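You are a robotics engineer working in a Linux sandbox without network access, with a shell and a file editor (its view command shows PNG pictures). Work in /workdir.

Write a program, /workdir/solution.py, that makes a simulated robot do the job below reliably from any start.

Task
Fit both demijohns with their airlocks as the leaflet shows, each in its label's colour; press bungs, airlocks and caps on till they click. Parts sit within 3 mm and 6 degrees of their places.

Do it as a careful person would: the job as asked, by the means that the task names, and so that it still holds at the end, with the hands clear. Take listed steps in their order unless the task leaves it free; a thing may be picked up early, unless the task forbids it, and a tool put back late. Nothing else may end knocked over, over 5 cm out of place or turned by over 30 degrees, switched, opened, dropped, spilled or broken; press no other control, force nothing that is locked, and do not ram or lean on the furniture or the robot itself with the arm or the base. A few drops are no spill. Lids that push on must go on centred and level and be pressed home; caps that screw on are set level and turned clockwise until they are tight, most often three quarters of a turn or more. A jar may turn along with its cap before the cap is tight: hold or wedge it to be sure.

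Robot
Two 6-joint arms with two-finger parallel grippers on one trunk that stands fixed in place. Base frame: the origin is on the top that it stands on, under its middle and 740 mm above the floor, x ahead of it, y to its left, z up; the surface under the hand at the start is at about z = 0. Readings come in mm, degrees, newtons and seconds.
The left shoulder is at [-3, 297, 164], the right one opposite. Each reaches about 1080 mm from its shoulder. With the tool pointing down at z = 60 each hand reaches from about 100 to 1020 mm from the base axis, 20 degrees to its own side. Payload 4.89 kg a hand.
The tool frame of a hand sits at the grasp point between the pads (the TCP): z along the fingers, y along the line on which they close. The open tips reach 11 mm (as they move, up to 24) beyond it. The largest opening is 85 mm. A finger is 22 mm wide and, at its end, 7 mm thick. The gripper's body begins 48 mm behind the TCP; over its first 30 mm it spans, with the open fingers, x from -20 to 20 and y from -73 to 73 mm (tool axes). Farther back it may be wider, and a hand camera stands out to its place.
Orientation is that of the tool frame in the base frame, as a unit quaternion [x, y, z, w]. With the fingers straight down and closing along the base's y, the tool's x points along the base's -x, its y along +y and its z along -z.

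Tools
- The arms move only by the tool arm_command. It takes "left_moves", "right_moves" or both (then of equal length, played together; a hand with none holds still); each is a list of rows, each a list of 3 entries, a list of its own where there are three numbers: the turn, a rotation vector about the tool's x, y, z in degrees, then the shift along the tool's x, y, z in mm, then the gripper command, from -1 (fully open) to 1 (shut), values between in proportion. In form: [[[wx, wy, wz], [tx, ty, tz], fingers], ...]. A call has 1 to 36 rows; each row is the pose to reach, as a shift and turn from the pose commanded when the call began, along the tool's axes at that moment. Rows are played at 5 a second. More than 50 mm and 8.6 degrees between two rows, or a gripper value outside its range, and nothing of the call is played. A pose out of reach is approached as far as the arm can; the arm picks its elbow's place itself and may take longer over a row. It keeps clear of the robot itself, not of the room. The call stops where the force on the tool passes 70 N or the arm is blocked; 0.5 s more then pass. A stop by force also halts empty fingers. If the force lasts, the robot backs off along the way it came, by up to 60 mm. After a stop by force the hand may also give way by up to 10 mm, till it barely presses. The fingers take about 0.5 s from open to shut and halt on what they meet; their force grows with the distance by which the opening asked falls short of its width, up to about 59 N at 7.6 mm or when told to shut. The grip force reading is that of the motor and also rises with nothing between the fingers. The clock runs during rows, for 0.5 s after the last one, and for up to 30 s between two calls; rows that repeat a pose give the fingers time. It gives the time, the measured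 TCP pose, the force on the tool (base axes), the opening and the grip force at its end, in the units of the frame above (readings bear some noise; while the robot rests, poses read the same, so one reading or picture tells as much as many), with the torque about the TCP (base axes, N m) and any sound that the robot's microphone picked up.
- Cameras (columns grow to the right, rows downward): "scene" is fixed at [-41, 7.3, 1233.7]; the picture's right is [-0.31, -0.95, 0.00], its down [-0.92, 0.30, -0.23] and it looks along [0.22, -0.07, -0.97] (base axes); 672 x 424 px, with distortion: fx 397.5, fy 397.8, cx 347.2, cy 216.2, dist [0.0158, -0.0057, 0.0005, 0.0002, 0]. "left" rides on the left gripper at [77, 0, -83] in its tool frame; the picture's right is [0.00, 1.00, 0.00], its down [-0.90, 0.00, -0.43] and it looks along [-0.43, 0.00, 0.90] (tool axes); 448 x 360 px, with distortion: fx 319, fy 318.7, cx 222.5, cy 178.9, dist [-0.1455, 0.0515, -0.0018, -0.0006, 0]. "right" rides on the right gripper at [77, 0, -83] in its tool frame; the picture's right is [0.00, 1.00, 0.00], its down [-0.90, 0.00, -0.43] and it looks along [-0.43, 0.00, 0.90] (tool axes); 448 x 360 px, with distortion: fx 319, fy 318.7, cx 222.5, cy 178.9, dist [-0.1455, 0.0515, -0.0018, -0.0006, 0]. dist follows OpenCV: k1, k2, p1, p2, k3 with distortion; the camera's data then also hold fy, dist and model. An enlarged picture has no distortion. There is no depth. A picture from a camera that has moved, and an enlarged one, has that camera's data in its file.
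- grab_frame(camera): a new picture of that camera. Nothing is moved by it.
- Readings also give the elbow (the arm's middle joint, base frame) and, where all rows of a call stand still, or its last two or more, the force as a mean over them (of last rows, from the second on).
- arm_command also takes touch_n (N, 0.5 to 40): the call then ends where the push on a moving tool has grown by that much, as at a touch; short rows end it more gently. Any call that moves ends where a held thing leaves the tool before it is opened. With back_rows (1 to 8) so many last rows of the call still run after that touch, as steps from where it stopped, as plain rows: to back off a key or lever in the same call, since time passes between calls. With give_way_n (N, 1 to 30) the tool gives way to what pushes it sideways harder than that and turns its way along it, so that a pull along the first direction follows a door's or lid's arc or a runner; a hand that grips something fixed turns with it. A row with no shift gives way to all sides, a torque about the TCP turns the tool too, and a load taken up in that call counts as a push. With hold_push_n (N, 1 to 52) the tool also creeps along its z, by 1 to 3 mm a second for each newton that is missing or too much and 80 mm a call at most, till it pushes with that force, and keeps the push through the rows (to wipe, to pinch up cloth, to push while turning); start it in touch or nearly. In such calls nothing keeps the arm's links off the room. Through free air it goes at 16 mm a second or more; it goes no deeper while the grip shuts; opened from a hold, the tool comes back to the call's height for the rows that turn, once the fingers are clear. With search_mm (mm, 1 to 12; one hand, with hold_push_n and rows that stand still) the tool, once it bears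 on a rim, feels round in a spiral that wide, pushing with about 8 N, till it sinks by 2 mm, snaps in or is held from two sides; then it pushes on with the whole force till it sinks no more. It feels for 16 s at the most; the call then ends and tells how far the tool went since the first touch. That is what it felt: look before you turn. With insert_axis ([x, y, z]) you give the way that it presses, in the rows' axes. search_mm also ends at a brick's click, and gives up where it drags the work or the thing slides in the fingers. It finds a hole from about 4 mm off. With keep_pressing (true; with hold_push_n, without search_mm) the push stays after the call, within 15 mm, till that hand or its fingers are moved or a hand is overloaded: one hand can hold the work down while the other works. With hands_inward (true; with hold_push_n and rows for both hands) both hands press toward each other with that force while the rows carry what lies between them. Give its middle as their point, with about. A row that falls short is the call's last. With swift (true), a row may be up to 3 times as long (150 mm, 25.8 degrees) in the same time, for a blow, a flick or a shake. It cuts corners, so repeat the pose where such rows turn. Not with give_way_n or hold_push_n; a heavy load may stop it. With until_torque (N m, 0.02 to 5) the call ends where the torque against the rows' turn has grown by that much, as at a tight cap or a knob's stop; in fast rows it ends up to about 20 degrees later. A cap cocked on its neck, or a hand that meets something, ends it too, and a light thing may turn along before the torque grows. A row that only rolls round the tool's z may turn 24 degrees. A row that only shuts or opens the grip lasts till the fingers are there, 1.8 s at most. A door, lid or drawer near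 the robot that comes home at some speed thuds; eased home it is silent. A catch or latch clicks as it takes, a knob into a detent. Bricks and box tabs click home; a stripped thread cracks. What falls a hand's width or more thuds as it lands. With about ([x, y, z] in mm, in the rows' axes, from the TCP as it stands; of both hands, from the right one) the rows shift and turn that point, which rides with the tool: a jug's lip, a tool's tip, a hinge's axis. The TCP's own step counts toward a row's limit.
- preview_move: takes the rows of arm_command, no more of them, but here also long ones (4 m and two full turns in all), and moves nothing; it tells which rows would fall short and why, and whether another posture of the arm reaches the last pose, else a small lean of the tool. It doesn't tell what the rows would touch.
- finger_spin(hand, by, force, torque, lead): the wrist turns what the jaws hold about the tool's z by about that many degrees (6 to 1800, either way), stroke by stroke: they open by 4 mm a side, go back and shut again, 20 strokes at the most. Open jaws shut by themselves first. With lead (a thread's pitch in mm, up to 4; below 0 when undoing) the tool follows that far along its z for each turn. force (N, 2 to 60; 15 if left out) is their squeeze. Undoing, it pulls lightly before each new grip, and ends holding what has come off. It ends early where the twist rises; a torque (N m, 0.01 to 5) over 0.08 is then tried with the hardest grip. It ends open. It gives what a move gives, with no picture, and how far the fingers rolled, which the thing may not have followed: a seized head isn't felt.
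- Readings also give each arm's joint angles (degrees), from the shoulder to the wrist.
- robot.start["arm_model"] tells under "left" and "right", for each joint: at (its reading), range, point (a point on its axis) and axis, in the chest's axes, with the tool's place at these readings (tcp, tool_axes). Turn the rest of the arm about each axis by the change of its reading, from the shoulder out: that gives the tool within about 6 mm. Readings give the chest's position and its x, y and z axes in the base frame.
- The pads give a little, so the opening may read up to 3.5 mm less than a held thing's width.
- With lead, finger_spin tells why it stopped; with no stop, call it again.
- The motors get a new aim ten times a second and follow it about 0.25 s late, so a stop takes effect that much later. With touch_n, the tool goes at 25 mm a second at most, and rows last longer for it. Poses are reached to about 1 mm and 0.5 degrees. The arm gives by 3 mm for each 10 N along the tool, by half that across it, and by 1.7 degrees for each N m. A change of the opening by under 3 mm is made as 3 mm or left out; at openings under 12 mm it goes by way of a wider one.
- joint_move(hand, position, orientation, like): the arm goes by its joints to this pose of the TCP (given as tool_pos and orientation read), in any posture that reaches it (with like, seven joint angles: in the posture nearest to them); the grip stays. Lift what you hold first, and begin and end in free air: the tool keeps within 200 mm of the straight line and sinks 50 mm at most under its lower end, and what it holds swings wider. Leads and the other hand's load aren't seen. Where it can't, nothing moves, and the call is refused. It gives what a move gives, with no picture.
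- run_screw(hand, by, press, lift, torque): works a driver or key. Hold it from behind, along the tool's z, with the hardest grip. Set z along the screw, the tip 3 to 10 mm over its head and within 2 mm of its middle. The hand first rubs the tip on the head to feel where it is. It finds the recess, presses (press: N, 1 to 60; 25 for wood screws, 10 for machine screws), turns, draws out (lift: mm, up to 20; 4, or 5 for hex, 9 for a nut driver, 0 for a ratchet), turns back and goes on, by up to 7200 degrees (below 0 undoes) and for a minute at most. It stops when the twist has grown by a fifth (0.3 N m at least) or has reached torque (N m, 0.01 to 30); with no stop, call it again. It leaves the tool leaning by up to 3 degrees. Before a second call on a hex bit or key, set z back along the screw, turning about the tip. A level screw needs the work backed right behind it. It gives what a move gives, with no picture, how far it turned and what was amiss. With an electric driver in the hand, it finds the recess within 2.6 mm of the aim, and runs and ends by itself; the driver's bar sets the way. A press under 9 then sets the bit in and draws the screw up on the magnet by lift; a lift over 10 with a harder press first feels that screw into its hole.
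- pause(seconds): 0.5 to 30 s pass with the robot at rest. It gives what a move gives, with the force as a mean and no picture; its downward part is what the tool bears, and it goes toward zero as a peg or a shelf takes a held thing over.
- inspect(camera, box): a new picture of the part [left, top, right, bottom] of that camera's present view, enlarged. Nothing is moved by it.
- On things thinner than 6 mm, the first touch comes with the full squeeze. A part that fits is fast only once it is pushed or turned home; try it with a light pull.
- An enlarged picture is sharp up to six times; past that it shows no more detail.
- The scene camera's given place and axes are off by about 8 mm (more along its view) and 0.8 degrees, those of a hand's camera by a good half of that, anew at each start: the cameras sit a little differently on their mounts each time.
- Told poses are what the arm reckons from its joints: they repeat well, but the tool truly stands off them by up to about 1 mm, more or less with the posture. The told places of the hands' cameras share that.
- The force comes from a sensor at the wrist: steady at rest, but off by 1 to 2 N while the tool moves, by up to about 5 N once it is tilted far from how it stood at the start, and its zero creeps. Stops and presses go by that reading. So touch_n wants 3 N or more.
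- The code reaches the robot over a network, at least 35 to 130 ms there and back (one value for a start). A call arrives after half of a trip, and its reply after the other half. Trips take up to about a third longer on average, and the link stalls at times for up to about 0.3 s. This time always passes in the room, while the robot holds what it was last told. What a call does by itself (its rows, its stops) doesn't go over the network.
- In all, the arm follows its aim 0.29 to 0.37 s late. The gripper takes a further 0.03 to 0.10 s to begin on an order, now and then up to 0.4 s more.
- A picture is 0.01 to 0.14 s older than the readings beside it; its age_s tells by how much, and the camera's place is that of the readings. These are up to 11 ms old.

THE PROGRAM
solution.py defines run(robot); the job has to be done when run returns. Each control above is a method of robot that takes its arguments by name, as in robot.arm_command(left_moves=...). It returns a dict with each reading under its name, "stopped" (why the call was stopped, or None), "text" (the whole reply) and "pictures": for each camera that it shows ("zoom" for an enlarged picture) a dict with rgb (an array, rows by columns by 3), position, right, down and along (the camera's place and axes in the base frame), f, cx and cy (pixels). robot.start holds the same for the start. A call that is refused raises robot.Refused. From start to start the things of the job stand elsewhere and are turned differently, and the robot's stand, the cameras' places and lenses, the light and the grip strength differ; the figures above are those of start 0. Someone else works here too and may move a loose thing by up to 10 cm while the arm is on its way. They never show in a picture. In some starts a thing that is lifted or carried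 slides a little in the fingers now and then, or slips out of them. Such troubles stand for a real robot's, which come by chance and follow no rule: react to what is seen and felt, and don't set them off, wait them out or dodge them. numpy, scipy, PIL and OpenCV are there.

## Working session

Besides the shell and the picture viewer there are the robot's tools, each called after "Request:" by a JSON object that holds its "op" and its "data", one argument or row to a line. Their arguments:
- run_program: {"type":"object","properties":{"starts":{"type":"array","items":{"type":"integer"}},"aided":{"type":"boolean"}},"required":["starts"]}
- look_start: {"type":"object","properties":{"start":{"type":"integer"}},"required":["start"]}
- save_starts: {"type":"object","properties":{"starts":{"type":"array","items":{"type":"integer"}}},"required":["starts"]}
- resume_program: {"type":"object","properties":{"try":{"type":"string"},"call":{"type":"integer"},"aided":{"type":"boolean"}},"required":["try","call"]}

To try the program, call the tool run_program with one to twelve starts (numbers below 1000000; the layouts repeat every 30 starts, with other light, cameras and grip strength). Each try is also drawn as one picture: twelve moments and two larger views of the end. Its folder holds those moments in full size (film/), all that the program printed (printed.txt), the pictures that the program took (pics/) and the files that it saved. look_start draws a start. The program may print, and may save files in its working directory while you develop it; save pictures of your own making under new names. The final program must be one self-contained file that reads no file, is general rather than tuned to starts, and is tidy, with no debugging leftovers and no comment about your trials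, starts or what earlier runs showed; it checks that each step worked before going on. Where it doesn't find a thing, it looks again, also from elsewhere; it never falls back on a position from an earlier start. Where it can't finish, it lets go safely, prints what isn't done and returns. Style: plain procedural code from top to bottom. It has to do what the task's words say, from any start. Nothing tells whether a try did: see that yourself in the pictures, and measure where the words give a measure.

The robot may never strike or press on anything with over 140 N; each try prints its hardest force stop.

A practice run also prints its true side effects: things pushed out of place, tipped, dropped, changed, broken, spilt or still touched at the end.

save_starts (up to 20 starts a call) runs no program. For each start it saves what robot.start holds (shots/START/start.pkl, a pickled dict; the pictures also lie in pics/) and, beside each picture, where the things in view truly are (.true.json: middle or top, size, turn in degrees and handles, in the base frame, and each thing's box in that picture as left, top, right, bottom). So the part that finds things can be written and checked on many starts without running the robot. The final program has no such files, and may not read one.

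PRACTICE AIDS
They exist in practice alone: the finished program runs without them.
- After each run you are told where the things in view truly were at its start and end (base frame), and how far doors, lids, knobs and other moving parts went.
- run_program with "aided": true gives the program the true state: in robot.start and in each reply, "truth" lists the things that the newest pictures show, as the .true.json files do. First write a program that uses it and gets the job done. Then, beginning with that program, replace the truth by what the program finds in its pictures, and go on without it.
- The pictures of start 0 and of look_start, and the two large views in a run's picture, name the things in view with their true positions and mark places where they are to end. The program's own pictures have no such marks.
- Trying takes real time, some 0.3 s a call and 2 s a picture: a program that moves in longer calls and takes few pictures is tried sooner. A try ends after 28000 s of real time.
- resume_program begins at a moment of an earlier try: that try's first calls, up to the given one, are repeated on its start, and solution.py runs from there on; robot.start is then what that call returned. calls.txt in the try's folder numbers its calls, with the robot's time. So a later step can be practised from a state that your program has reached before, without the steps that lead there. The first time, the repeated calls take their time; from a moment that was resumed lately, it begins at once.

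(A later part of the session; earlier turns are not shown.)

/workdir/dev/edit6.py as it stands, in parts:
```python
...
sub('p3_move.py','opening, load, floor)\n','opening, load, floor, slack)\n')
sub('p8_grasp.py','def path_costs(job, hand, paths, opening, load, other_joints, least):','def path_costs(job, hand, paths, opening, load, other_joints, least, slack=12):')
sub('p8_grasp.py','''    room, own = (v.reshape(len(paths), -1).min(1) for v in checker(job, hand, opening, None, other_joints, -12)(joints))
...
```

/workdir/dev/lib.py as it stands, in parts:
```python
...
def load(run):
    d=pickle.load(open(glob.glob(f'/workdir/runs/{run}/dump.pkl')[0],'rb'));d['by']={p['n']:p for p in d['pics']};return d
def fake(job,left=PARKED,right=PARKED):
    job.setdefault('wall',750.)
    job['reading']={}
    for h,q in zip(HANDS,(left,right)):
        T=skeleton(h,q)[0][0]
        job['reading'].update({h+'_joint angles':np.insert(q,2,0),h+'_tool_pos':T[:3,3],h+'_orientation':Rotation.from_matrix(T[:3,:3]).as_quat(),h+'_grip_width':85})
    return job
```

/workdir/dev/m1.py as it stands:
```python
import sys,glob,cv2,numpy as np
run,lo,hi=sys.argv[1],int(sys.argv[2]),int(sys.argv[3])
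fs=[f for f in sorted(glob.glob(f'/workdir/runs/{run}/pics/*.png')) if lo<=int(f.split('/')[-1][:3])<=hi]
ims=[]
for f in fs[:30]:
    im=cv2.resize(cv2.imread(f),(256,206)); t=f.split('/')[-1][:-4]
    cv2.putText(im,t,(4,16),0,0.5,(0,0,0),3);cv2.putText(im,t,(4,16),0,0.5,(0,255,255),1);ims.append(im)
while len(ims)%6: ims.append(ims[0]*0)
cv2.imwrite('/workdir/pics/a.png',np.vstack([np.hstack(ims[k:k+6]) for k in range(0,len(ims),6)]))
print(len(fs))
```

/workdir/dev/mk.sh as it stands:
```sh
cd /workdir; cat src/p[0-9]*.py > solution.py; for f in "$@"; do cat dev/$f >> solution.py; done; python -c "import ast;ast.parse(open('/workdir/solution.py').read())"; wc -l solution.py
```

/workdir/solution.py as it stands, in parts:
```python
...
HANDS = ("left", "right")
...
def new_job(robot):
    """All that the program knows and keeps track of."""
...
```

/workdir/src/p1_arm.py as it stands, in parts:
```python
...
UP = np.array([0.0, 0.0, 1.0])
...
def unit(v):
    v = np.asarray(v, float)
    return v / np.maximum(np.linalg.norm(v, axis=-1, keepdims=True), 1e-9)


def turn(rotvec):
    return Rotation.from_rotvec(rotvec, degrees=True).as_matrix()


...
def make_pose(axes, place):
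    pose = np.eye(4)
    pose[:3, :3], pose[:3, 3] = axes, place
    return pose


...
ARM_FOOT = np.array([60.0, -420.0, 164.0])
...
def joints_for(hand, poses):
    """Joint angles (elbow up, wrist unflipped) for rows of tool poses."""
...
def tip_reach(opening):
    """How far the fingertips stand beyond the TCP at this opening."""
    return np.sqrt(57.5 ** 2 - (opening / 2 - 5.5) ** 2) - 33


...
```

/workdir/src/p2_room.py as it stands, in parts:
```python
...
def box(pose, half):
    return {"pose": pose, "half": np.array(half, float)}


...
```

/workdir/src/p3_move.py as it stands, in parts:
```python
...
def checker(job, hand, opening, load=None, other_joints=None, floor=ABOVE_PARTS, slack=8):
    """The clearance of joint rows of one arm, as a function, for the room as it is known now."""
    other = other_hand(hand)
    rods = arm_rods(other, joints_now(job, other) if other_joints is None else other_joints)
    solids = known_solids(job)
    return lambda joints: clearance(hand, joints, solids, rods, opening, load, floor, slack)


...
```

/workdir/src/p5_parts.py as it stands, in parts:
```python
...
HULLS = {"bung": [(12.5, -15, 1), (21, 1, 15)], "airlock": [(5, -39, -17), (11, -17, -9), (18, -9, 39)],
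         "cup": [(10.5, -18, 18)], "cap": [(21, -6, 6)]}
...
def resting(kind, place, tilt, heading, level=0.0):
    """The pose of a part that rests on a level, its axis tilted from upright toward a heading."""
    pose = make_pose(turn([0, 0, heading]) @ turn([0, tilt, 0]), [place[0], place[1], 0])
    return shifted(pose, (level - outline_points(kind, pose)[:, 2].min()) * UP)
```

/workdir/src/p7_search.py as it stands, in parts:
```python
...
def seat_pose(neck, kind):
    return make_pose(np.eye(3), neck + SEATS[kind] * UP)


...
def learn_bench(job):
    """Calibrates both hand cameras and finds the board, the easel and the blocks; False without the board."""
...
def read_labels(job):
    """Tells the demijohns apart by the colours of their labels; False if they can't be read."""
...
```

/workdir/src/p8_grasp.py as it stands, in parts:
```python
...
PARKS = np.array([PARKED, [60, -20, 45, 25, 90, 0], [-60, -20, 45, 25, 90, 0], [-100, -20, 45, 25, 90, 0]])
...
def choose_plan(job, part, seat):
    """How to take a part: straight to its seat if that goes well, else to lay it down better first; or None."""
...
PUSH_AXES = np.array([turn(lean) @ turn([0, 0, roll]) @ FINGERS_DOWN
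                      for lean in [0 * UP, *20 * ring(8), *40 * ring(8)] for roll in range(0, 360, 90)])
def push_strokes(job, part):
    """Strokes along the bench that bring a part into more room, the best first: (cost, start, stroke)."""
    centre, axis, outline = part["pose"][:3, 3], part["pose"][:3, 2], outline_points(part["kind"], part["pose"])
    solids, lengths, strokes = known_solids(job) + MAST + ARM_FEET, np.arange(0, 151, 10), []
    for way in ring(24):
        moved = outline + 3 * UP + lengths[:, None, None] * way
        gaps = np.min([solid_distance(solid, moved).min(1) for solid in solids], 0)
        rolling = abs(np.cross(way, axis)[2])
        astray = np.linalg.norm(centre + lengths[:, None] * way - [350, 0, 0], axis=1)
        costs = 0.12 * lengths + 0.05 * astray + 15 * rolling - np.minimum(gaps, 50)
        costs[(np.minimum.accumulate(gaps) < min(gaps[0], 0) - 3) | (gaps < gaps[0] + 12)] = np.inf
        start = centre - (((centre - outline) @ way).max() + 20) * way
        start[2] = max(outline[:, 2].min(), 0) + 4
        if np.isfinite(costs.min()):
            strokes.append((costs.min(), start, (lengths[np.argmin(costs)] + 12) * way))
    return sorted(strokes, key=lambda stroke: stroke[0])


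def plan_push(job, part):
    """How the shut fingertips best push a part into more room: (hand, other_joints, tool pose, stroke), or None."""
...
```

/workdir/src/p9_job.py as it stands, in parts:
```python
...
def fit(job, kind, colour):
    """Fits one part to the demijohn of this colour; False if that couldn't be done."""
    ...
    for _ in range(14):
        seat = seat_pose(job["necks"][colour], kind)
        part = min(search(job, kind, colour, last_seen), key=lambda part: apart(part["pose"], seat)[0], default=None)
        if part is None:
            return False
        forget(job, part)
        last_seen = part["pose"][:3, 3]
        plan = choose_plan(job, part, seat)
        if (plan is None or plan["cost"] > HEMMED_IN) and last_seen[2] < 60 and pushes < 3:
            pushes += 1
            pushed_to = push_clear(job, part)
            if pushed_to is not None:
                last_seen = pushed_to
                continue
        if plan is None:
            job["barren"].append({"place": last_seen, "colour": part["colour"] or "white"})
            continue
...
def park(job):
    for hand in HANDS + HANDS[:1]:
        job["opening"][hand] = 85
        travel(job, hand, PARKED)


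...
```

Request:
{"op": "resume_program", "data": {
  "try": "048_start3006",
  "call": 172
}}

```text
start 3006: the program crashed; ended at 454 s after 0 calls; force stops 0; side effects: none; picture: runs/049_start3006/film.png
truly, at the start (base frame, mm): bubble cup middle [221.0, 90.0, 18.0], turned -120.0 degrees; bubble cup middle [284.0, 300.0, 18.0], turned -71.0 degrees; red bung middle [294.0, 368.0, 15.0], turned 158.0 degrees; red airlock middle [128.0, -67.0, 18.0], turned 24.0 degrees; red airlock cap middle [446.0, -394.0, 6.0], turned -40.0 degrees; green bung middle [118.0, 167.0, 15.0], turned -139.0 degrees; green airlock middle [190.0, -160.0, 18.0], turned 4.0 degrees; green airlock cap middle [295.0, -419.0, 6.0], turned -104.0 degrees; airlock block middle [310.0, -330.0, 14.0], turned -90.0 degrees; bung block middle [310.0, 190.0, 10.0], turned -90.0 degrees; airlock leaflet middle [632.0, 348.0, 133.0], turned -73.0 degrees
truly, at the end (base frame, mm): bubble cup middle [221.0, 90.0, 18.0], turned -120.0 degrees; bubble cup middle [284.0, 300.0, 18.0], turned -71.0 degrees; red bung middle [320.0, 15.0, 197.0], turned 121.0 degrees; red airlock middle [320.0, 15.0, 229.0], turned 132.0 degrees; red airlock cap middle [446.0, -394.0, 6.0], turned -40.0 degrees; green bung middle [320.0, -155.0, 197.0], turned -149.0 degrees; green airlock middle [133.0, -344.0, 18.0], turned -128.0 degrees; green airlock cap middle [295.0, -419.0, 6.0], turned -104.0 degrees; airlock block middle [310.0, -330.0, 14.0], turned -90.0 degrees
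Traceback (most recent call last):
  File "solution.py", line 1913, in run
    job = new_job(robot)
  File "solution.py", line 1893, in new_job
    job["lens"] = {hand: as_picture(job, hand, robot.start["pictures"][hand]) for hand in HANDS}
                                               ~~~~~~~~~~~~~~~~~~~~~~~^^^^^^
KeyError: 'left'
```

```bash
cd /workdir; python3 - <<'E'
s=open('solution.py').read()
a=s.rindex('    job = new_job(robot)')
s=s[:a]+'    robot.start["pictures"] = {h: robot.grab_frame(camera=h)["pictures"][h] for h in HANDS}\n'+s[a:]
open('solution.py','w').write(s)
E
```

```text
(no output)
```

Request:
{"op": "resume_program", "data": {
  "try": "048_start3006",
  "call": 172
}}

```text
start 3006: the program ran to its end; ended at 473 s after 7 calls; force stops 0; side effects: none; picture: runs/050_start3006/film.png
truly, at the start (base frame, mm): bubble cup middle [221.0, 90.0, 18.0], turned -120.0 degrees; bubble cup middle [284.0, 300.0, 18.0], turned -71.0 degrees; red bung middle [294.0, 368.0, 15.0], turned 158.0 degrees; red airlock middle [128.0, -67.0, 18.0], turned 24.0 degrees; red airlock cap middle [446.0, -394.0, 6.0], turned -40.0 degrees; green bung middle [118.0, 167.0, 15.0], turned -139.0 degrees; green airlock middle [190.0, -160.0, 18.0], turned 4.0 degrees; green airlock cap middle [295.0, -419.0, 6.0], turned -104.0 degrees; airlock block middle [310.0, -330.0, 14.0], turned -90.0 degrees; bung block middle [310.0, 190.0, 10.0], turned -90.0 degrees; airlock leaflet middle [632.0, 348.0, 133.0], turned -73.0 degrees
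truly, at the end (base frame, mm): bubble cup middle [221.0, 90.0, 18.0], turned -120.0 degrees; bubble cup middle [284.0, 300.0, 18.0], turned -71.0 degrees; red bung middle [320.0, 15.0, 197.0], turned 121.0 degrees; red airlock cap middle [446.0, -394.0, 6.0], turned -40.0 degrees; green bung middle [320.0, -155.0, 197.0], turned -149.0 degrees; green airlock middle [133.0, -344.0, 18.0], turned -128.0 degrees; green airlock cap middle [295.0, -419.0, 6.0], turned -104.0 degrees; airlock block middle [310.0, -330.0, 14.0], turned -90.0 degrees
left 46 0 90 no start
left 46 20 90 60.0 model limit 141 | left hand would fall short: row 22, 23, 24, 25, 26, 27, 28, 29, 30, 31, 32, 33, 34, 35, 36 (row 22: the arm would meet the robot's body; short by 4.0 mm and 0.0 degrees; no clear posture reaches the last pose from here)
left 46 40 90 no start
left 46 40 0 no start
left 90 40 90 no start
right 46 40 90 no start
right 46 55 90 no start
```

```bash
cd /workdir; ls -d runs/0[34]*_start{6,36,66,96} 2>/dev/null; cat > dev/f1.py <<'E'
exec(open('/workdir/dev/lib.py').read())
d=load(sys.argv[1]); job=fake(d['job']); job['failed']=[]; job['parts']=[]
job['fitted']={'red':['bung','airlock'],'green':['bung']}
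print(job['necks'])
import json
part={'kind':'airlock','colour':'green','pose':resting('airlock',[133,-344],90,-38)}
print(part['pose'][:3,2])
t=time.time(); print(choose_plan(job,part,seat_pose(job['necks']['green'],'airlock')) is None, plan_push(job,part), time.time()-t)
for c,s,k in push_strokes(job,part): print(round(c,1),s,k)
foot=ARM_FOOT*[1,1,0]
for hand in HANDS:
  for pk in PARKS:
    res=[]
    for az in (0,20,46,70,100,130):
        out=turn([0,0,az])@[1,0,0]; best=(999,None)
        for i,ax in enumerate(turn([0,0,az])@PUSH_AXES):
            rs=np.arange(175,95,-2)
            q=joints_for(hand,[make_pose(ax,foot+r*out+18*UP-ax@[0,0,tip_reach(0)]) for r in rs])
            room,own=checker(job,hand,0,None,pk,-12,12)(q)
            ok=(room>1)&(own>1)
            if ok[0]:
                r=rs[np.argmin(np.r_[ok,False])-1]
                if r<best[0]: best=(int(r),i)
        res.append(best)
    print(hand,pk[0],res)
E
python3 dev/f1.py $(basename $(ls -d runs/0[34]*_start{6,36,66,96} 2>/dev/null | tail -1))
```

```text
runs/036_start96
runs/037_start96
runs/038_start96
{'red': array([321. ,  14.8, 198. ]), 'green': array([ 320.8, -155.4,  198. ])}
[ 0.79 -0.62  0.  ]
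True None 14.926215887069702
-14.9 [ 164.45 -398.48    4.  ] [-51.    88.33   0.  ]
-14.4 [ 149.04 -403.87    4.  ] [-21.22  79.21   0.  ]
-13.9 [ 133.   -402.19    4.  ] [ 0. 62.  0.]
-12.8 [ 176.06 -387.06    4.  ] [-93.34  93.34   0.  ]
-12.4 [ 119.59 -394.04    4.  ] [13.46 50.23  0.  ]
-8.4 [  91.16 -302.16    4.  ] [ 107.48 -107.48    0.  ]
-5.2 [ 111.37 -381.46    4.  ] [26.   45.03  0.  ]
-4.6 [ 105.4 -371.6    4. ] [29.7 29.7  0. ]
-2.7 [ 185.94 -374.56    4.  ] [-140.3   81.     0. ]
-0.8 [  79.93 -344.      4.  ] [42.  0.  0.]
-0.7 [  98.31 -364.03    4.  ] [36.37 21.    0.  ]
0.0 [  81.78 -314.43    4.  ] [ 45.03 -26.     0.  ]
0.6 [  77.57 -329.15    4.  ] [ 40.57 -10.87   0.  ]
0.7 [  88.08 -356.04    4.  ] [40.57 10.87  0.  ]
2.8 [ 104.21 -294.13    4.  ] [  81.  -140.3    0. ]
left -35.0 [(147, 14), (999, None), (999, None), (999, None), (999, None), (999, None)]
left 60.0 [(133, 14), (999, None), (143, 18), (133, 14), (143, 10), (999, None)]
left -60.0 [(999, None), (999, None), (999, None), (169, 19), (153, 10), (151, 38)]
left -100.0 [(999, None), (999, None), (143, 18), (133, 14), (143, 10), (151, 38)]
right -35.0 [(111, 45), (999, None), (123, 41), (111, 45), (123, 41), (111, 45)]
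right 60.0 [(111, 45), (999, None), (123, 41), (111, 45), (123, 41), (111, 45)]
right -60.0 [(111, 45), (999, None), (123, 41), (111, 45), (123, 41), (111, 45)]
right -100.0 [(111, 45), (999, None), (123, 41), (111, 45), (123, 41), (111, 45)]
```

```bash
cd /workdir; python3 - <<'E'
import glob,os,re,collections
tab=collections.OrderedDict()
for d in sorted(glob.glob('runs/0[2-4][0-9]_start*')):
    if not os.path.exists(d+'/printed.txt'): continue
    p=open(d+'/printed.txt').read(); log=open(d+'/log.txt').read() if os.path.exists(d+'/log.txt') else ''
    if 'fitted' not in p and 'Not done' not in p: continue
    t=tab.setdefault(d[5:8],[0,0,0,0,[]]); t[0]+=1; t[1]+='Not done' in p; t[2]+=log.count('FORCED'); t[3]+=len(re.findall('thud',log))
    if 'Not done' in p:
        m=re.findall(r'recognise (\w+ \w+ \[[^\]]*\])',log); t[4].append((d.split('start')[1], re.sub(' +',' ',m[-1]) if m else ''))
for k,v in tab.items(): print(k,v)
E
```

```text
021 [1, 1, 0, 0, [('3', '')]]
022 [12, 3, 0, 0, [('10', ''), ('4', ''), ('8', '')]]
025 [3, 2, 0, 0, [('10', 'red airlock [ 90. -291.8 18.2]'), ('8', 'green airlock [ 253.7 -261.8 18.2]')]]
026 [12, 2, 0, 4, [('12', 'None cup [279.5 440.1 10.5]'), ('15', 'green airlock [ 747.9 -146.1 19.6]')]]
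027 [6, 5, 17, 17, [('21', 'red cap [480.8 -62.2 6. ]'), ('23', 'green cap [ 439.7 -301.8 6. ]'), ('24', 'red cap [ 480.8 -319.9 6. ]'), ('25', 'green cap [ 481.2 -320.8 6. ]'), ('26', 'red cap [ 482.1 -319.1 6. ]')]]
028 [8, 0, 29, 17, []]
029 [12, 1, 0, 1, [('69', 'None cup [153.7 195.9 18. ]')]]
030 [12, 0, 0, 2, []]
034 [8, 2, 0, 3, [('86', 'green airlock [11.4 75.9 18.2]'), ('87', 'NONE at [-89.2 110.1 18. ]')]]
035 [10, 0, 0, 3, []]
036 [9, 5, 25, 28, [('100', 'red cap [ 497.8 -116.8 6. ]'), ('114', 'red cap [ 403.5 -435.1 6. ]'), ('146', 'NONE at [655.7 744.9 18. ]'), ('93', 'NONE at [487.7 749.6 18. ]'), ('98', 'red cap [ 442.4 -407.5 6. ]')]]
037 [9, 2, 28, 23, [('114', 'red cap [ 413.3 -463. 6. ]'), ('144', 'red cap [ 405.2 -414.2 6. ]')]]
038 [6, 3, 16, 34, [('104', 'NONE at [ 32.4 655.9 18. ]'), ('106', 'NONE at [415.6 684.6 18. ]'), ('107', 'NONE at [575.4 678.9 18. ]')]]
039 [11, 0, 0, 0, []]
042 [6, 0, 0, 1, []]
043 [6, 0, 0, 0, []]
048 [6, 1, 0, 0, [('3006', '')]]
```

```bash
cd /workdir; cat > dev/f2.py <<'E'
exec(open('/workdir/dev/lib.py').read())
d=load('038_start96'); job=fake(d['job']); job['failed']=[]; job['parts']=[]
job['fitted']={'red':['bung','airlock'],'green':['bung']}
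job['low']=job['low'][:1]+[box(make_pose(turn([0,0,90]),[310,-330,14]),(72,40,14))]
base=push_strokes
def offset_strokes(job,part):
    out=[]
    for c,s,k in base(job,part):
        for a in (0,-10,10): out.append((c+abs(a)*1.5,s+a*np.cross(UP,unit(k)),k))
    return sorted(out,key=lambda s:s[0])
foot=ARM_FOOT*[1,1,0]
cases=[('airlock',[133,-344],90,-38)]
rng=np.random.default_rng(1)
for i in range(int(sys.argv[1])):
    az=rng.uniform(-10,130); r=rng.uniform(97,130); p=foot+turn([0,0,az])@[r,0,0]
    cases.append(('airlock',p[:2],90,az+rng.choice([90,-90])+rng.normal(0,12)))
for kind,p,tilt,hd in cases:
    part={'kind':kind,'colour':'green','pose':resting(kind,p,tilt,hd)}
    t=time.time(); plan=choose_plan(job,part,seat_pose(job['necks']['green'],kind))
    res=[]
    if plan is None:
        for f in (base,offset_strokes):
            push_strokes=f; r=plan_push(job,part); res.append(r and (r[0],r[1][0],np.round(r[3]).tolist()))
    print(np.round(p),'r',round(np.linalg.norm(np.array(p)-foot[:2])),'hd',round(hd),plan and round(plan['cost']),res,round(time.time()-t),flush=True)
E
timeout 560 python3 dev/f2.py 12
```

```text
[ 133 -344] r 105 hd -38 None [None, ('right', np.float64(-35.0), [62.0, -36.0, 0.0])] 54
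[ 121. -307.] r 128 hd 136 23 [] 1
[ 152. -358.] r 111 hd 117 None [('right', np.float64(-35.0), [-56.0, 97.0, 0.0]), ('right', np.float64(-35.0), [-56.0, 97.0, 0.0])] 39
[ 138. -335.] r 115 hd 138 None [('right', np.float64(-35.0), [-72.0, 72.0, 0.0]), ('right', np.float64(-35.0), [-72.0, 72.0, 0.0])] 30
[ 105. -322.] r 108 hd 153 None [None, ('right', np.float64(-35.0), [-58.0, 58.0, 0.0])] 44
[ 154. -360.] r 112 hd -61 None [('right', np.float64(-35.0), [61.0, -106.0, 0.0]), ('right', np.float64(-35.0), [61.0, -106.0, 0.0])] 37
[ 160. -387.] r 106 hd 109 None [None, ('right', np.float64(-35.0), [-29.0, 108.0, 0.0])] 41
[ 159. -365.] r 113 hd 87 None [('right', np.float64(-35.0), [46.0, -80.0, 0.0]), ('right', np.float64(-35.0), [46.0, -80.0, 0.0])] 45
[  57. -305.] r 115 hd -4 35 [] 5
[ 186. -392.] r 129 hd 128 5 [] 3
[  87. -300.] r 123 hd 12 46 [] 3
[  13. -334.] r 98 hd 9 None [None, None] 41
[ 178. -423.] r 118 hd -106 16 [] 3
```

```bash
cd /workdir; python3 - <<'E'
def sub(f,a,b):
    p='src/'+f;s=open(p).read();assert s.count(a)==1,(f,a,s.count(a));open(p,'w').write(s.replace(a,b))
sub('p8_grasp.py','''            strokes.append((costs.min(), start, (lengths[np.argmin(costs)] + 12) * way))
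''','''            stroke = (lengths[np.argmin(costs)] + 12) * way
            strokes += [(costs.min() + 1.5 * abs(aside), start + aside * np.cross(UP, way), stroke)
                        for aside in HULLS[part["kind"]][-1][0] * np.array([0, 0.5, -0.5, 1, -1])]
''')
sub('p8_grasp.py','''    """Strokes along the bench that bring a part into more room, the best first: (cost, start, stroke)."""''','''    """Strokes through a part or along its side that bring it into more room, the best first: (cost, start, stroke)."""''')
E
cat > dev/res1.py <<'E'

def _run(robot):
    robot.start["pictures"] = {h: robot.grab_frame(camera=h)["pictures"][h] for h in HANDS}
    job = new_job(robot)
    park(job)
    learn_bench(job); read_labels(job)
    job["fitted"] = {"red": ["bung", "airlock"], "green": ["bung"]}
    print(fit(job, "airlock", "green"))
    park(job)
E
sh dev/mk.sh tail.py res1.py
```

```text
2046 solution.py
```

Request:
{"op": "resume_program", "data": {
  "try": "048_start3006",
  "call": 172,
  "aided": true
}}

```text
start 3006: the program ran to its end; ended at 788 s after 111 calls; force stops 0; side effects: none; picture: runs/051_start3006/film.png
truly, at the start (base frame, mm): bubble cup middle [221.0, 90.0, 18.0], turned -120.0 degrees; bubble cup middle [284.0, 300.0, 18.0], turned -71.0 degrees; red bung middle [294.0, 368.0, 15.0], turned 158.0 degrees; red airlock middle [128.0, -67.0, 18.0], turned 24.0 degrees; red airlock cap middle [446.0, -394.0, 6.0], turned -40.0 degrees; green bung middle [118.0, 167.0, 15.0], turned -139.0 degrees; green airlock middle [190.0, -160.0, 18.0], turned 4.0 degrees; green airlock cap middle [295.0, -419.0, 6.0], turned -104.0 degrees; airlock block middle [310.0, -330.0, 14.0], turned -90.0 degrees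; bung block middle [310.0, 190.0, 10.0], turned -90.0 degrees; airlock leaflet middle [632.0, 348.0, 133.0], turned -73.0 degrees
truly, at the end (base frame, mm): bubble cup middle [221.0, 90.0, 18.0], turned -120.0 degrees; bubble cup middle [284.0, 300.0, 18.0], turned -71.0 degrees; red bung middle [320.0, 15.0, 197.0], turned 121.0 degrees; red airlock middle [320.0, 15.0, 229.0], turned 132.0 degrees; red airlock cap middle [446.0, -394.0, 6.0], turned -40.0 degrees; green bung middle [320.0, -155.0, 197.0], turned -149.0 degrees; green airlock middle [320.0, -155.0, 229.0], turned -22.0 degrees; green airlock cap middle [295.0, -419.0, 6.0], turned -104.0 degrees
True
calls 108 pics 41 cpu 109 clock 788.0 MB 689
```

```bash
cd /workdir; cut -c1-175 $(ls -d runs/05*_start3006 | tail -1)/log.txt | tail -n +5 | head -50
```

```text
[ 520.7]  read_labels True {'red': array([316.,  15., 198.]), 'green': array([ 316., -155.,  198.])} #26 cpu 0.2
[ 520.7]  fit > green airlock
[ 570.4]    note_loose_things spots 68 #48 cpu 1.1
[ 578.9]    recognise green cap [ 295.2 -420.     6. ] tilt 0 hd 0 m [85. 89.] err [ 0.2 -1.   0. ] Ttilt 0 #52 cpu 0.8
[ 578.9]    find_mouth [ 295.2 -420.     6. ] tilt 0 hd 0 err [ 0.2 -1.   0. ] Ttilt 0 votes [0.19, 0.16] #52 cpu 0.0
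[ 592.8]    recognise green airlock [ 133.1 -343.4   18.6] tilt 89 hd -39 m [80. 90.] err [0.1 0.6 0.6] Ttilt 90 #56 cpu 1.3
[ 592.8]   choose_plan NONE #56 cpu 4.9
[ 592.8]    plan_push PUSH right park -35.0 at [  94.2 -292.5   27.5] z [-0.3 -0.6 -0.8] stroke [ 45. -26.   0.] #56 cpu 42.7
[ 635.8]   push_clear PUSHED [ 178.1 -369.5   18. ] #60 cpu 42.7
[ 651.8]    recognise green airlock [ 150.  -357.7   18.2] tilt 90 hd -39 m [79. 79.] err [-1.   1.3  0.2] Ttilt 90 #68 cpu 1.2
[ 651.8]   choose_plan NONE #68 cpu 4.8
[ 651.8]    plan_push PUSH right park -35.0 at [ 125.5 -298.5   27.1] z [-0.5 -0.5 -0.8] stroke [ 50.9 -50.9   0. ] #68 cpu 33.0
[ 697.1]   push_clear PUSHED [ 200.4 -408.5   17.7] #72 cpu 33.0
[ 711.9]    recognise green airlock [ 175.  -388.1   19.3] tilt 90 hd -53 m [89. 76.] err [ 0.  -0.1  1.3] Ttilt 90 #80 cpu 1.4
[ 711.9]   choose_plan right w36 cost 42.6 direct True grip [15.  0. 41.] pitch -45.0 open 56 lean 52 park -35.0 #80 cpu 2.6
[ 719.6]   circles_centre [ 320.5 -154.6  212. ] d [4.5 0.4 0. ] plain 0.44 r19 #82 cpu 0.1
[ 721.3]   circles_centre [ 320.7 -154.2  212. ] d [0.2 0.4 0. ] plain 0.41 r19 #84 cpu 0.1
[ 724.4]    still_there True [ 176.3 -388.4   19.3] tilt 90 hd -52 m 0.90/1052 err [ 1.3 -0.4  1.3] Ttilt 90 #86 cpu 0.0
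[ 729.6]    still_there True [ 176.3 -388.3   19.3] tilt 90 hd -52 m 0.85/1087 err [ 1.3 -0.3  1.3] Ttilt 90 #88 cpu 0.0
[ 731.8]    set_fingers GRIP 29 w 35.6 gf 59.1 #89 cpu 0.0
[ 731.8]    has_slid ok gain 0.00 [15.8 -0.  41.4] pitch -45.1 w 35.6 tilt 90 err [ 1.5 -1.1  1.2] Ttilt 90 #90 cpu 0.1
[ 734.7]    has_slid ok gain 0.00 [15.8 -0.  41.4] pitch -45.1 w 35.6 tilt 90 err [ 1.7 -0.2  1.1] Ttilt 90 #92 cpu 0.1
[ 740.4]    has_slid ok gain 0.00 [15.8 -0.  41.4] pitch -45.1 w 35.6 tilt 1 err [-1.1 -0.1  1.2] Ttilt 1 #94 cpu 0.0
[ 746.3]    lower above 21.9 w 35.6 F [0.2, 1.2, 2.3] #97 cpu 0.0
[ 765.2]    SEARCH [ -3.3  -6.  -20.7] 
[ 777.1]    lower above 1.1 w 28.0 F [-1.5, 0.4, 2.1] #103 cpu 0.0
[ 782.9]    !! call 106  ['heard: snap']
[ 784.7]   press_home -0.46826883245176987 #107 cpu 0.0
[ 784.7]  fit === green airlock True #107 cpu 99.5
[ 788.0]  VERDICT ['red cup OFF 255.3 tilt 0', 'red cap OFF 500.8 tilt 0', 'green cup OFF 345.8 tilt 0', 'green cap OFF 371.4 tilt 0']
```

```bash
cd /workdir; sed -i 's/last_seen\[2\] < 60 and pushes < 3/last_seen[2] < 60 and pushes < 4/' src/p9_job.py; python3 - <<'E'
L=[l.split() for l in open('/workdir/runs/048_start3010/calls.txt')]
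t=0;o=[]
for l in L:
    d=float(l[1])-t;t=float(l[1])
    o.append(f"|{l[0]}i" if l[3]!='arm_command' else f"{d:.1f}")
print(' '.join(o[60:]))
E
python3 dev/m1.py 048_start3010 140 300
```

```text
4.0 |62i 3.2 |64i 5.6 |66i 2.3 |68i 2.9 |70i 3.2 |72i 1.2 2.5 2.9 3.2 1.5 2.0 1.6 2.9 2.0 2.0 2.0 2.0 2.0 1.8 5.1 |88i 4.6 |90i 5.7 |92i 2.3 |94i 2.6 1.2 3.0 |98i 3.3 |100i 3.0 |102i 5.7 |104i 4.3 |106i 5.6 |108i 2.3 |110i 2.8 |112i 2.9 |114i 1.3 2.5 3.6 1.6 1.9 1.6 2.9 2.1 2.0 2.0 2.0 2.0 2.3 1.8 8.8 4.0 |131i 5.9 |133i 5.6 |135i 1.6 |137i 2.9 |139i 5.9 |141i 4.3 1.4 2.5 1.6 2.8 2.7 |148i 2.7 |150i 2.9 |152i 3.3 |154i 9.2 |156i 5.4 |158i 2.3 |160i 2.8 |162i 5.8 |164i 1.2 2.6 2.0 9.0 1.6 2.0 2.8 2.7 2.2 2.0 2.0 2.0 1.7 4.1 |179i 4.7 |181i 5.6 |183i 1.8 |185i 2.7 1.2 3.1 |189i 3.3 |191i 4.1 |193i 6.5 |195i 5.4 |197i 5.5 |199i 2.2 |201i 2.8 |203i 4.9 |205i 1.3 2.5 2.4 8.8 1.6 2.0 3.2 2.7 2.2 1.9 2.0 2.0 1.8 4.4 4.2 |221i 5.6 |223i 1.6 2.8 2.4 7.2 |228i 5.6 |230i 1.6 2.8 6.1 1.1 2.6 3.6 1.5 2.0 3.5 |240i 2.5 3.2 1.8 2.4 |245i 4.2 |247i 4.1 |249i 4.0 |251i 6.4 |253i 4.0 |255i 3.5 2.6 |258i 4.0 |260i 4.0 |262i 6.5 |264i 4.0 |266i 6.2 |268i 4.1 |270i 8.7 |272i 6.4 |274i 7.6 |276i 5.6 |278i 1.7 2.7 5.3 4.8 1.2 2.6 4.2 1.6 2.2 3.6 |289i 2.3 3.2 1.8 2.6 |294i 4.1 6.9 |297i 5.7 |299i 2.3 |301i 2.8 |303i 3.1 |305i 1.2 2.5 3.6 1.5 2.0 1.6 2.9 2.1 2.0 2.0 1.7 4.9 3.2 |319i 5.6 |321i 2.3 |323i 2.8 |325i 3.9 |327i 1.2 2.6 3.3 1.6 1.9 1.7 2.8 2.2 2.0 2.0 2.0 1.7 3.4
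41
```

View /workdir/pics/a.png

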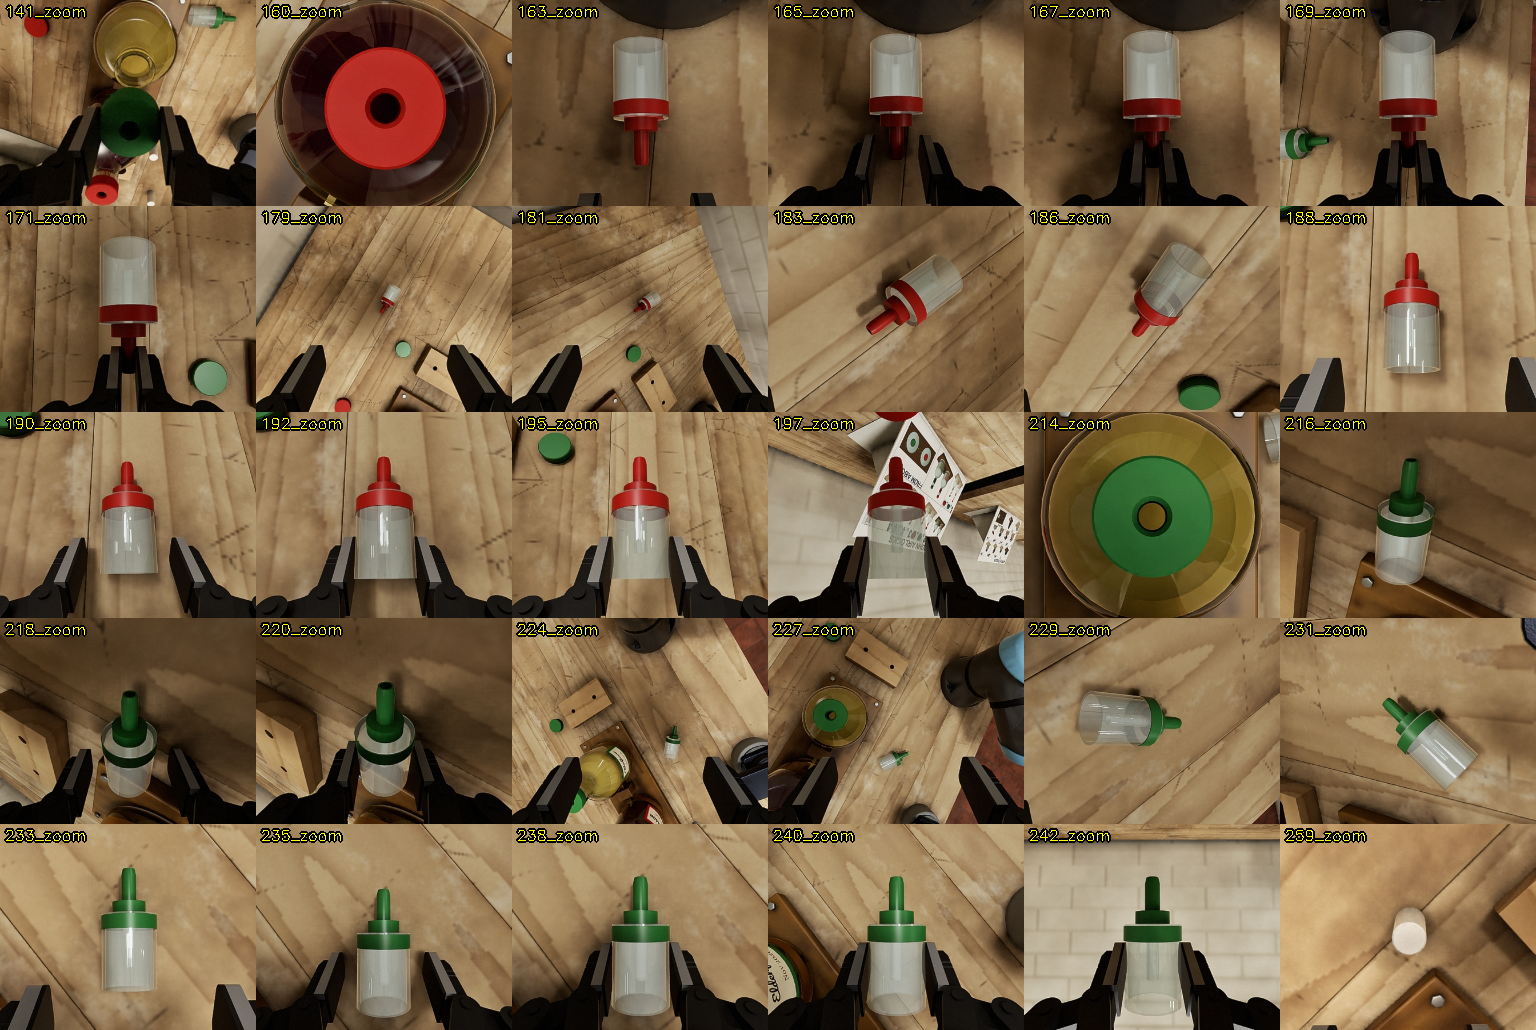

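```bash
cd /workdir; sh dev/mk.sh; awk 'length>120{print FNR": "length}' solution.py; grep -nE "truth|DEV|pickle" solution.py; md5sum solution.py; cp solution.py dev/final_a.py
```

```text
1911 solution.py
a80aaab9901d3c59c596abce66432f2e  solution.py
```

Request:
{"op": "run_program", "data": {
  "starts": [3012,3013,3014,3015,3016,3017]
}}

```text
start 3012: the program ran to its end; ended at 740 s after 309 calls; force stops 0; side effects: none; picture: runs/052_start3012/film.png
truly, at the start (base frame, mm): bubble cup middle [167.0, 150.0, 18.0], turned 2.0 degrees; bubble cup middle [140.0, 215.0, 18.0], turned -16.0 degrees; red bung middle [315.0, 450.0, 15.0], turned -178.0 degrees; red airlock middle [357.0, -411.0, 18.0], turned -20.0 degrees; red airlock cap middle [565.0, -293.0, 6.0], turned -153.0 degrees; green bung middle [227.0, 197.0, 16.0], turned 149.0 degrees; green airlock middle [97.0, -265.0, 18.0], turned -72.0 degrees; green airlock cap middle [447.0, -245.0, 6.0], turned 151.0 degrees; airlock leaflet middle [521.0, 356.0, 133.0], turned -83.0 degrees; airlock block middle [310.0, -230.0, 14.0], turned -90.0 degrees; bung block middle [310.0, 290.0, 10.0], turned -90.0 degrees
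truly, at the end (base frame, mm): bubble cup middle [321.0, 114.0, 241.0], turned 15.0 degrees; bubble cup middle [320.0, -55.0, 241.0], turned 166.0 degrees; red bung middle [320.0, 115.0, 197.0], turned 116.0 degrees; red airlock middle [320.0, 115.0, 229.0], turned -117.0 degrees; red airlock cap middle [320.0, 115.0, 266.0], turned -94.0 degrees; green bung middle [320.0, -55.0, 197.0], turned 126.0 degrees; green airlock middle [320.0, -55.0, 229.0], turned 27.0 degrees; green airlock cap middle [320.0, -55.0, 266.0], turned -175.0 degrees; airlock leaflet middle [521.0, 356.0, 133.0], turned -83.0 degrees
Both demijohns are fitted.

start 3013: the program ran to its end; ended at 590 s after 253 calls; force stops 0; side effects: none; picture: runs/052_start3013/film.png
truly, at the start (base frame, mm): bubble cup middle [303.0, 438.0, 18.0], turned 157.0 degrees; bubble cup middle [145.0, 233.0, 18.0], turned -157.0 degrees; red bung middle [351.0, 372.0, 15.0], turned 106.0 degrees; red airlock middle [439.0, -102.0, 18.0], turned -102.0 degrees; red airlock cap middle [172.0, -353.0, 6.0], turned -173.0 degrees; green bung middle [203.0, 390.0, 15.0], turned 134.0 degrees; green airlock middle [371.0, -411.0, 18.0], turned 121.0 degrees; green airlock cap middle [194.0, -80.0, 6.0], turned 39.0 degrees; airlock leaflet middle [576.0, 296.0, 133.0], turned -83.0 degrees; airlock block middle [310.0, -230.0, 14.0], turned -90.0 degrees; bung block middle [310.0, 290.0, 10.0], turned -90.0 degrees
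truly, at the end (base frame, mm): bubble cup middle [319.0, -55.0, 241.0], turned -167.0 degrees; bubble cup middle [320.0, 115.0, 241.0], turned 130.0 degrees; red bung middle [320.0, 115.0, 197.0], turned 62.0 degrees; red airlock middle [320.0, 115.0, 229.0], turned 29.0 degrees; red airlock cap middle [320.0, 115.0, 266.0], turned 91.0 degrees; green bung middle [320.0, -55.0, 197.0], turned -90.0 degrees; green airlock middle [320.0, -55.0, 229.0], turned -146.0 degrees; green airlock cap middle [320.0, -55.0, 266.0], turned 26.0 degrees
Both demijohns are fitted.

start 3014: the program ran to its end; ended at 608 s after 250 calls; force stops 0; side effects: none; picture: runs/052_start3014/film.png
truly, at the start (base frame, mm): bubble cup middle [299.0, 116.0, 18.0], turned 158.0 degrees; bubble cup middle [173.0, 2.0, 18.0], turned -63.0 degrees; red bung middle [189.0, 369.0, 15.0], turned -120.0 degrees; red airlock middle [224.0, -416.0, 18.0], turned -59.0 degrees; red airlock cap middle [164.0, -59.0, 6.0], turned -116.0 degrees; green bung middle [330.0, 290.0, 15.0], turned -50.0 degrees; green airlock middle [438.0, -158.0, 18.0], turned 121.0 degrees; green airlock cap middle [264.0, -537.0, 6.0], turned -39.0 degrees; airlock leaflet middle [574.0, 315.0, 133.0], turned -83.0 degrees; bung block middle [310.0, 190.0, 10.0], turned -90.0 degrees
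truly, at the end (base frame, mm): bubble cup middle [320.0, 17.0, 241.0], turned 159.0 degrees; bubble cup middle [320.0, -155.0, 241.0], turned -61.0 degrees; red bung middle [320.0, 15.0, 197.0], turned 32.0 degrees; red airlock middle [320.0, 15.0, 229.0], turned -40.0 degrees; red airlock cap middle [320.0, 15.0, 266.0], turned -155.0 degrees; green bung middle [320.0, -155.0, 197.0], turned -102.0 degrees; green airlock middle [320.0, -155.0, 229.0], turned -90.0 degrees; green airlock cap middle [320.0, -155.0, 266.0], turned -23.0 degrees; airlock leaflet middle [574.0, 315.0, 133.0], turned -83.0 degrees
Both demijohns are fitted.

start 3015: the program ran to its end; ended at 620 s after 272 calls; force stops 0; side effects: none; picture: runs/052_start3015/film.png
truly, at the start (base frame, mm): bubble cup middle [422.0, 201.0, 18.0], turned -150.0 degrees; bubble cup middle [239.0, 316.0, 18.0], turned 27.0 degrees; red bung middle [390.0, -123.0, 15.0], turned -56.0 degrees; red airlock middle [197.0, -381.0, 18.0], turned 155.0 degrees; red airlock cap middle [36.0, -169.0, 6.0], turned 36.0 degrees; green bung middle [333.0, 350.0, 15.0], turned -18.0 degrees; green airlock middle [302.0, -216.0, 23.0], turned -39.0 degrees; green airlock cap middle [161.0, -123.0, 6.0], turned 109.0 degrees; airlock leaflet middle [595.0, 329.0, 133.0], turned -79.0 degrees
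truly, at the end (base frame, mm): bubble cup middle [270.0, 65.0, 241.0], turned 180.0 degrees; bubble cup middle [270.0, -105.0, 241.0], turned -159.0 degrees; red bung middle [270.0, 65.0, 197.0], turned -54.0 degrees; red airlock middle [270.0, 65.0, 229.0], turned -125.0 degrees; red airlock cap middle [270.0, 65.0, 266.0], turned -82.0 degrees; green bung middle [270.0, -105.0, 197.0], turned -92.0 degrees; green airlock middle [270.0, -105.0, 229.0], turned 162.0 degrees; green airlock cap middle [270.0, -105.0, 266.0], turned 120.0 degrees; airlock leaflet middle [595.0, 329.0, 133.0], turned -79.0 degrees
Both demijohns are fitted.

start 3016: the program ran to its end; ended at 795 s after 336 calls; force stops 0; side effects: none; picture: runs/052_start3016/film.png
truly, at the start (base frame, mm): bubble cup middle [331.0, 384.0, 18.0], turned -36.0 degrees; red bung middle [329.0, 245.0, 15.0], turned -125.0 degrees; red airlock middle [300.0, -443.0, 18.0], turned 73.0 degrees; red airlock cap middle [420.0, -223.0, 6.0], turned -39.0 degrees; green bung middle [185.0, 381.0, 15.0], turned -139.0 degrees; green airlock middle [126.0, -120.0, 21.0], turned -110.0 degrees; airlock leaflet middle [478.0, 249.0, 133.0], turned -92.0 degrees
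truly, at the end (base frame, mm): bubble cup middle [220.0, -105.0, 241.0], turned -60.0 degrees; bubble cup middle [220.0, 65.0, 241.0], turned -137.0 degrees; red bung middle [220.0, 65.0, 197.0], turned -161.0 degrees; red airlock middle [220.0, 65.0, 229.0], turned -111.0 degrees; red airlock cap middle [220.0, 65.0, 266.0], turned -69.0 degrees; green bung middle [220.0, -105.0, 197.0], turned -99.0 degrees; green airlock middle [220.0, -105.0, 229.0], turned -159.0 degrees; green airlock cap middle [220.0, -105.0, 266.0], turned 63.0 degrees; airlock leaflet middle [478.0, 249.0, 133.0], turned -92.0 degrees
Both demijohns are fitted.

start 3017: the program ran to its end; ended at 641 s after 268 calls; force stops 0; side effects: none; picture: runs/052_start3017/film.png
truly, at the start (base frame, mm): bubble cup middle [397.0, -98.0, 18.0], turned 105.0 degrees; bubble cup middle [279.0, 210.0, 18.0], turned 177.0 degrees; red bung middle [104.0, 291.0, 15.0], turned -55.0 degrees; red airlock middle [308.0, -596.0, 18.0], turned 104.0 degrees; red airlock cap middle [401.0, -240.0, 6.0], turned 81.0 degrees; green bung middle [90.0, 106.0, 15.0], turned -124.0 degrees; green airlock middle [468.0, -388.0, 18.0], turned -120.0 degrees; green airlock cap middle [307.0, -506.0, 6.0], turned 94.0 degrees; airlock leaflet middle [587.0, 219.0, 133.0], turned -104.0 degrees
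truly, at the end (base frame, mm): bubble cup middle [270.0, -35.0, 241.0], turned 120.0 degrees; bubble cup middle [269.0, -205.0, 241.0], turned 144.0 degrees; red bung middle [270.0, -35.0, 197.0], turned 152.0 degrees; red airlock middle [270.0, -35.0, 229.0], turned -71.0 degrees; red airlock cap middle [270.0, -35.0, 266.0], turned 85.0 degrees; green bung middle [270.0, -205.0, 197.0], turned -122.0 degrees; green airlock middle [270.0, -205.0, 229.0], turned -174.0 degrees; green airlock cap middle [270.0, -205.0, 266.0], turned 167.0 degrees
Both demijohns are fitted.
```

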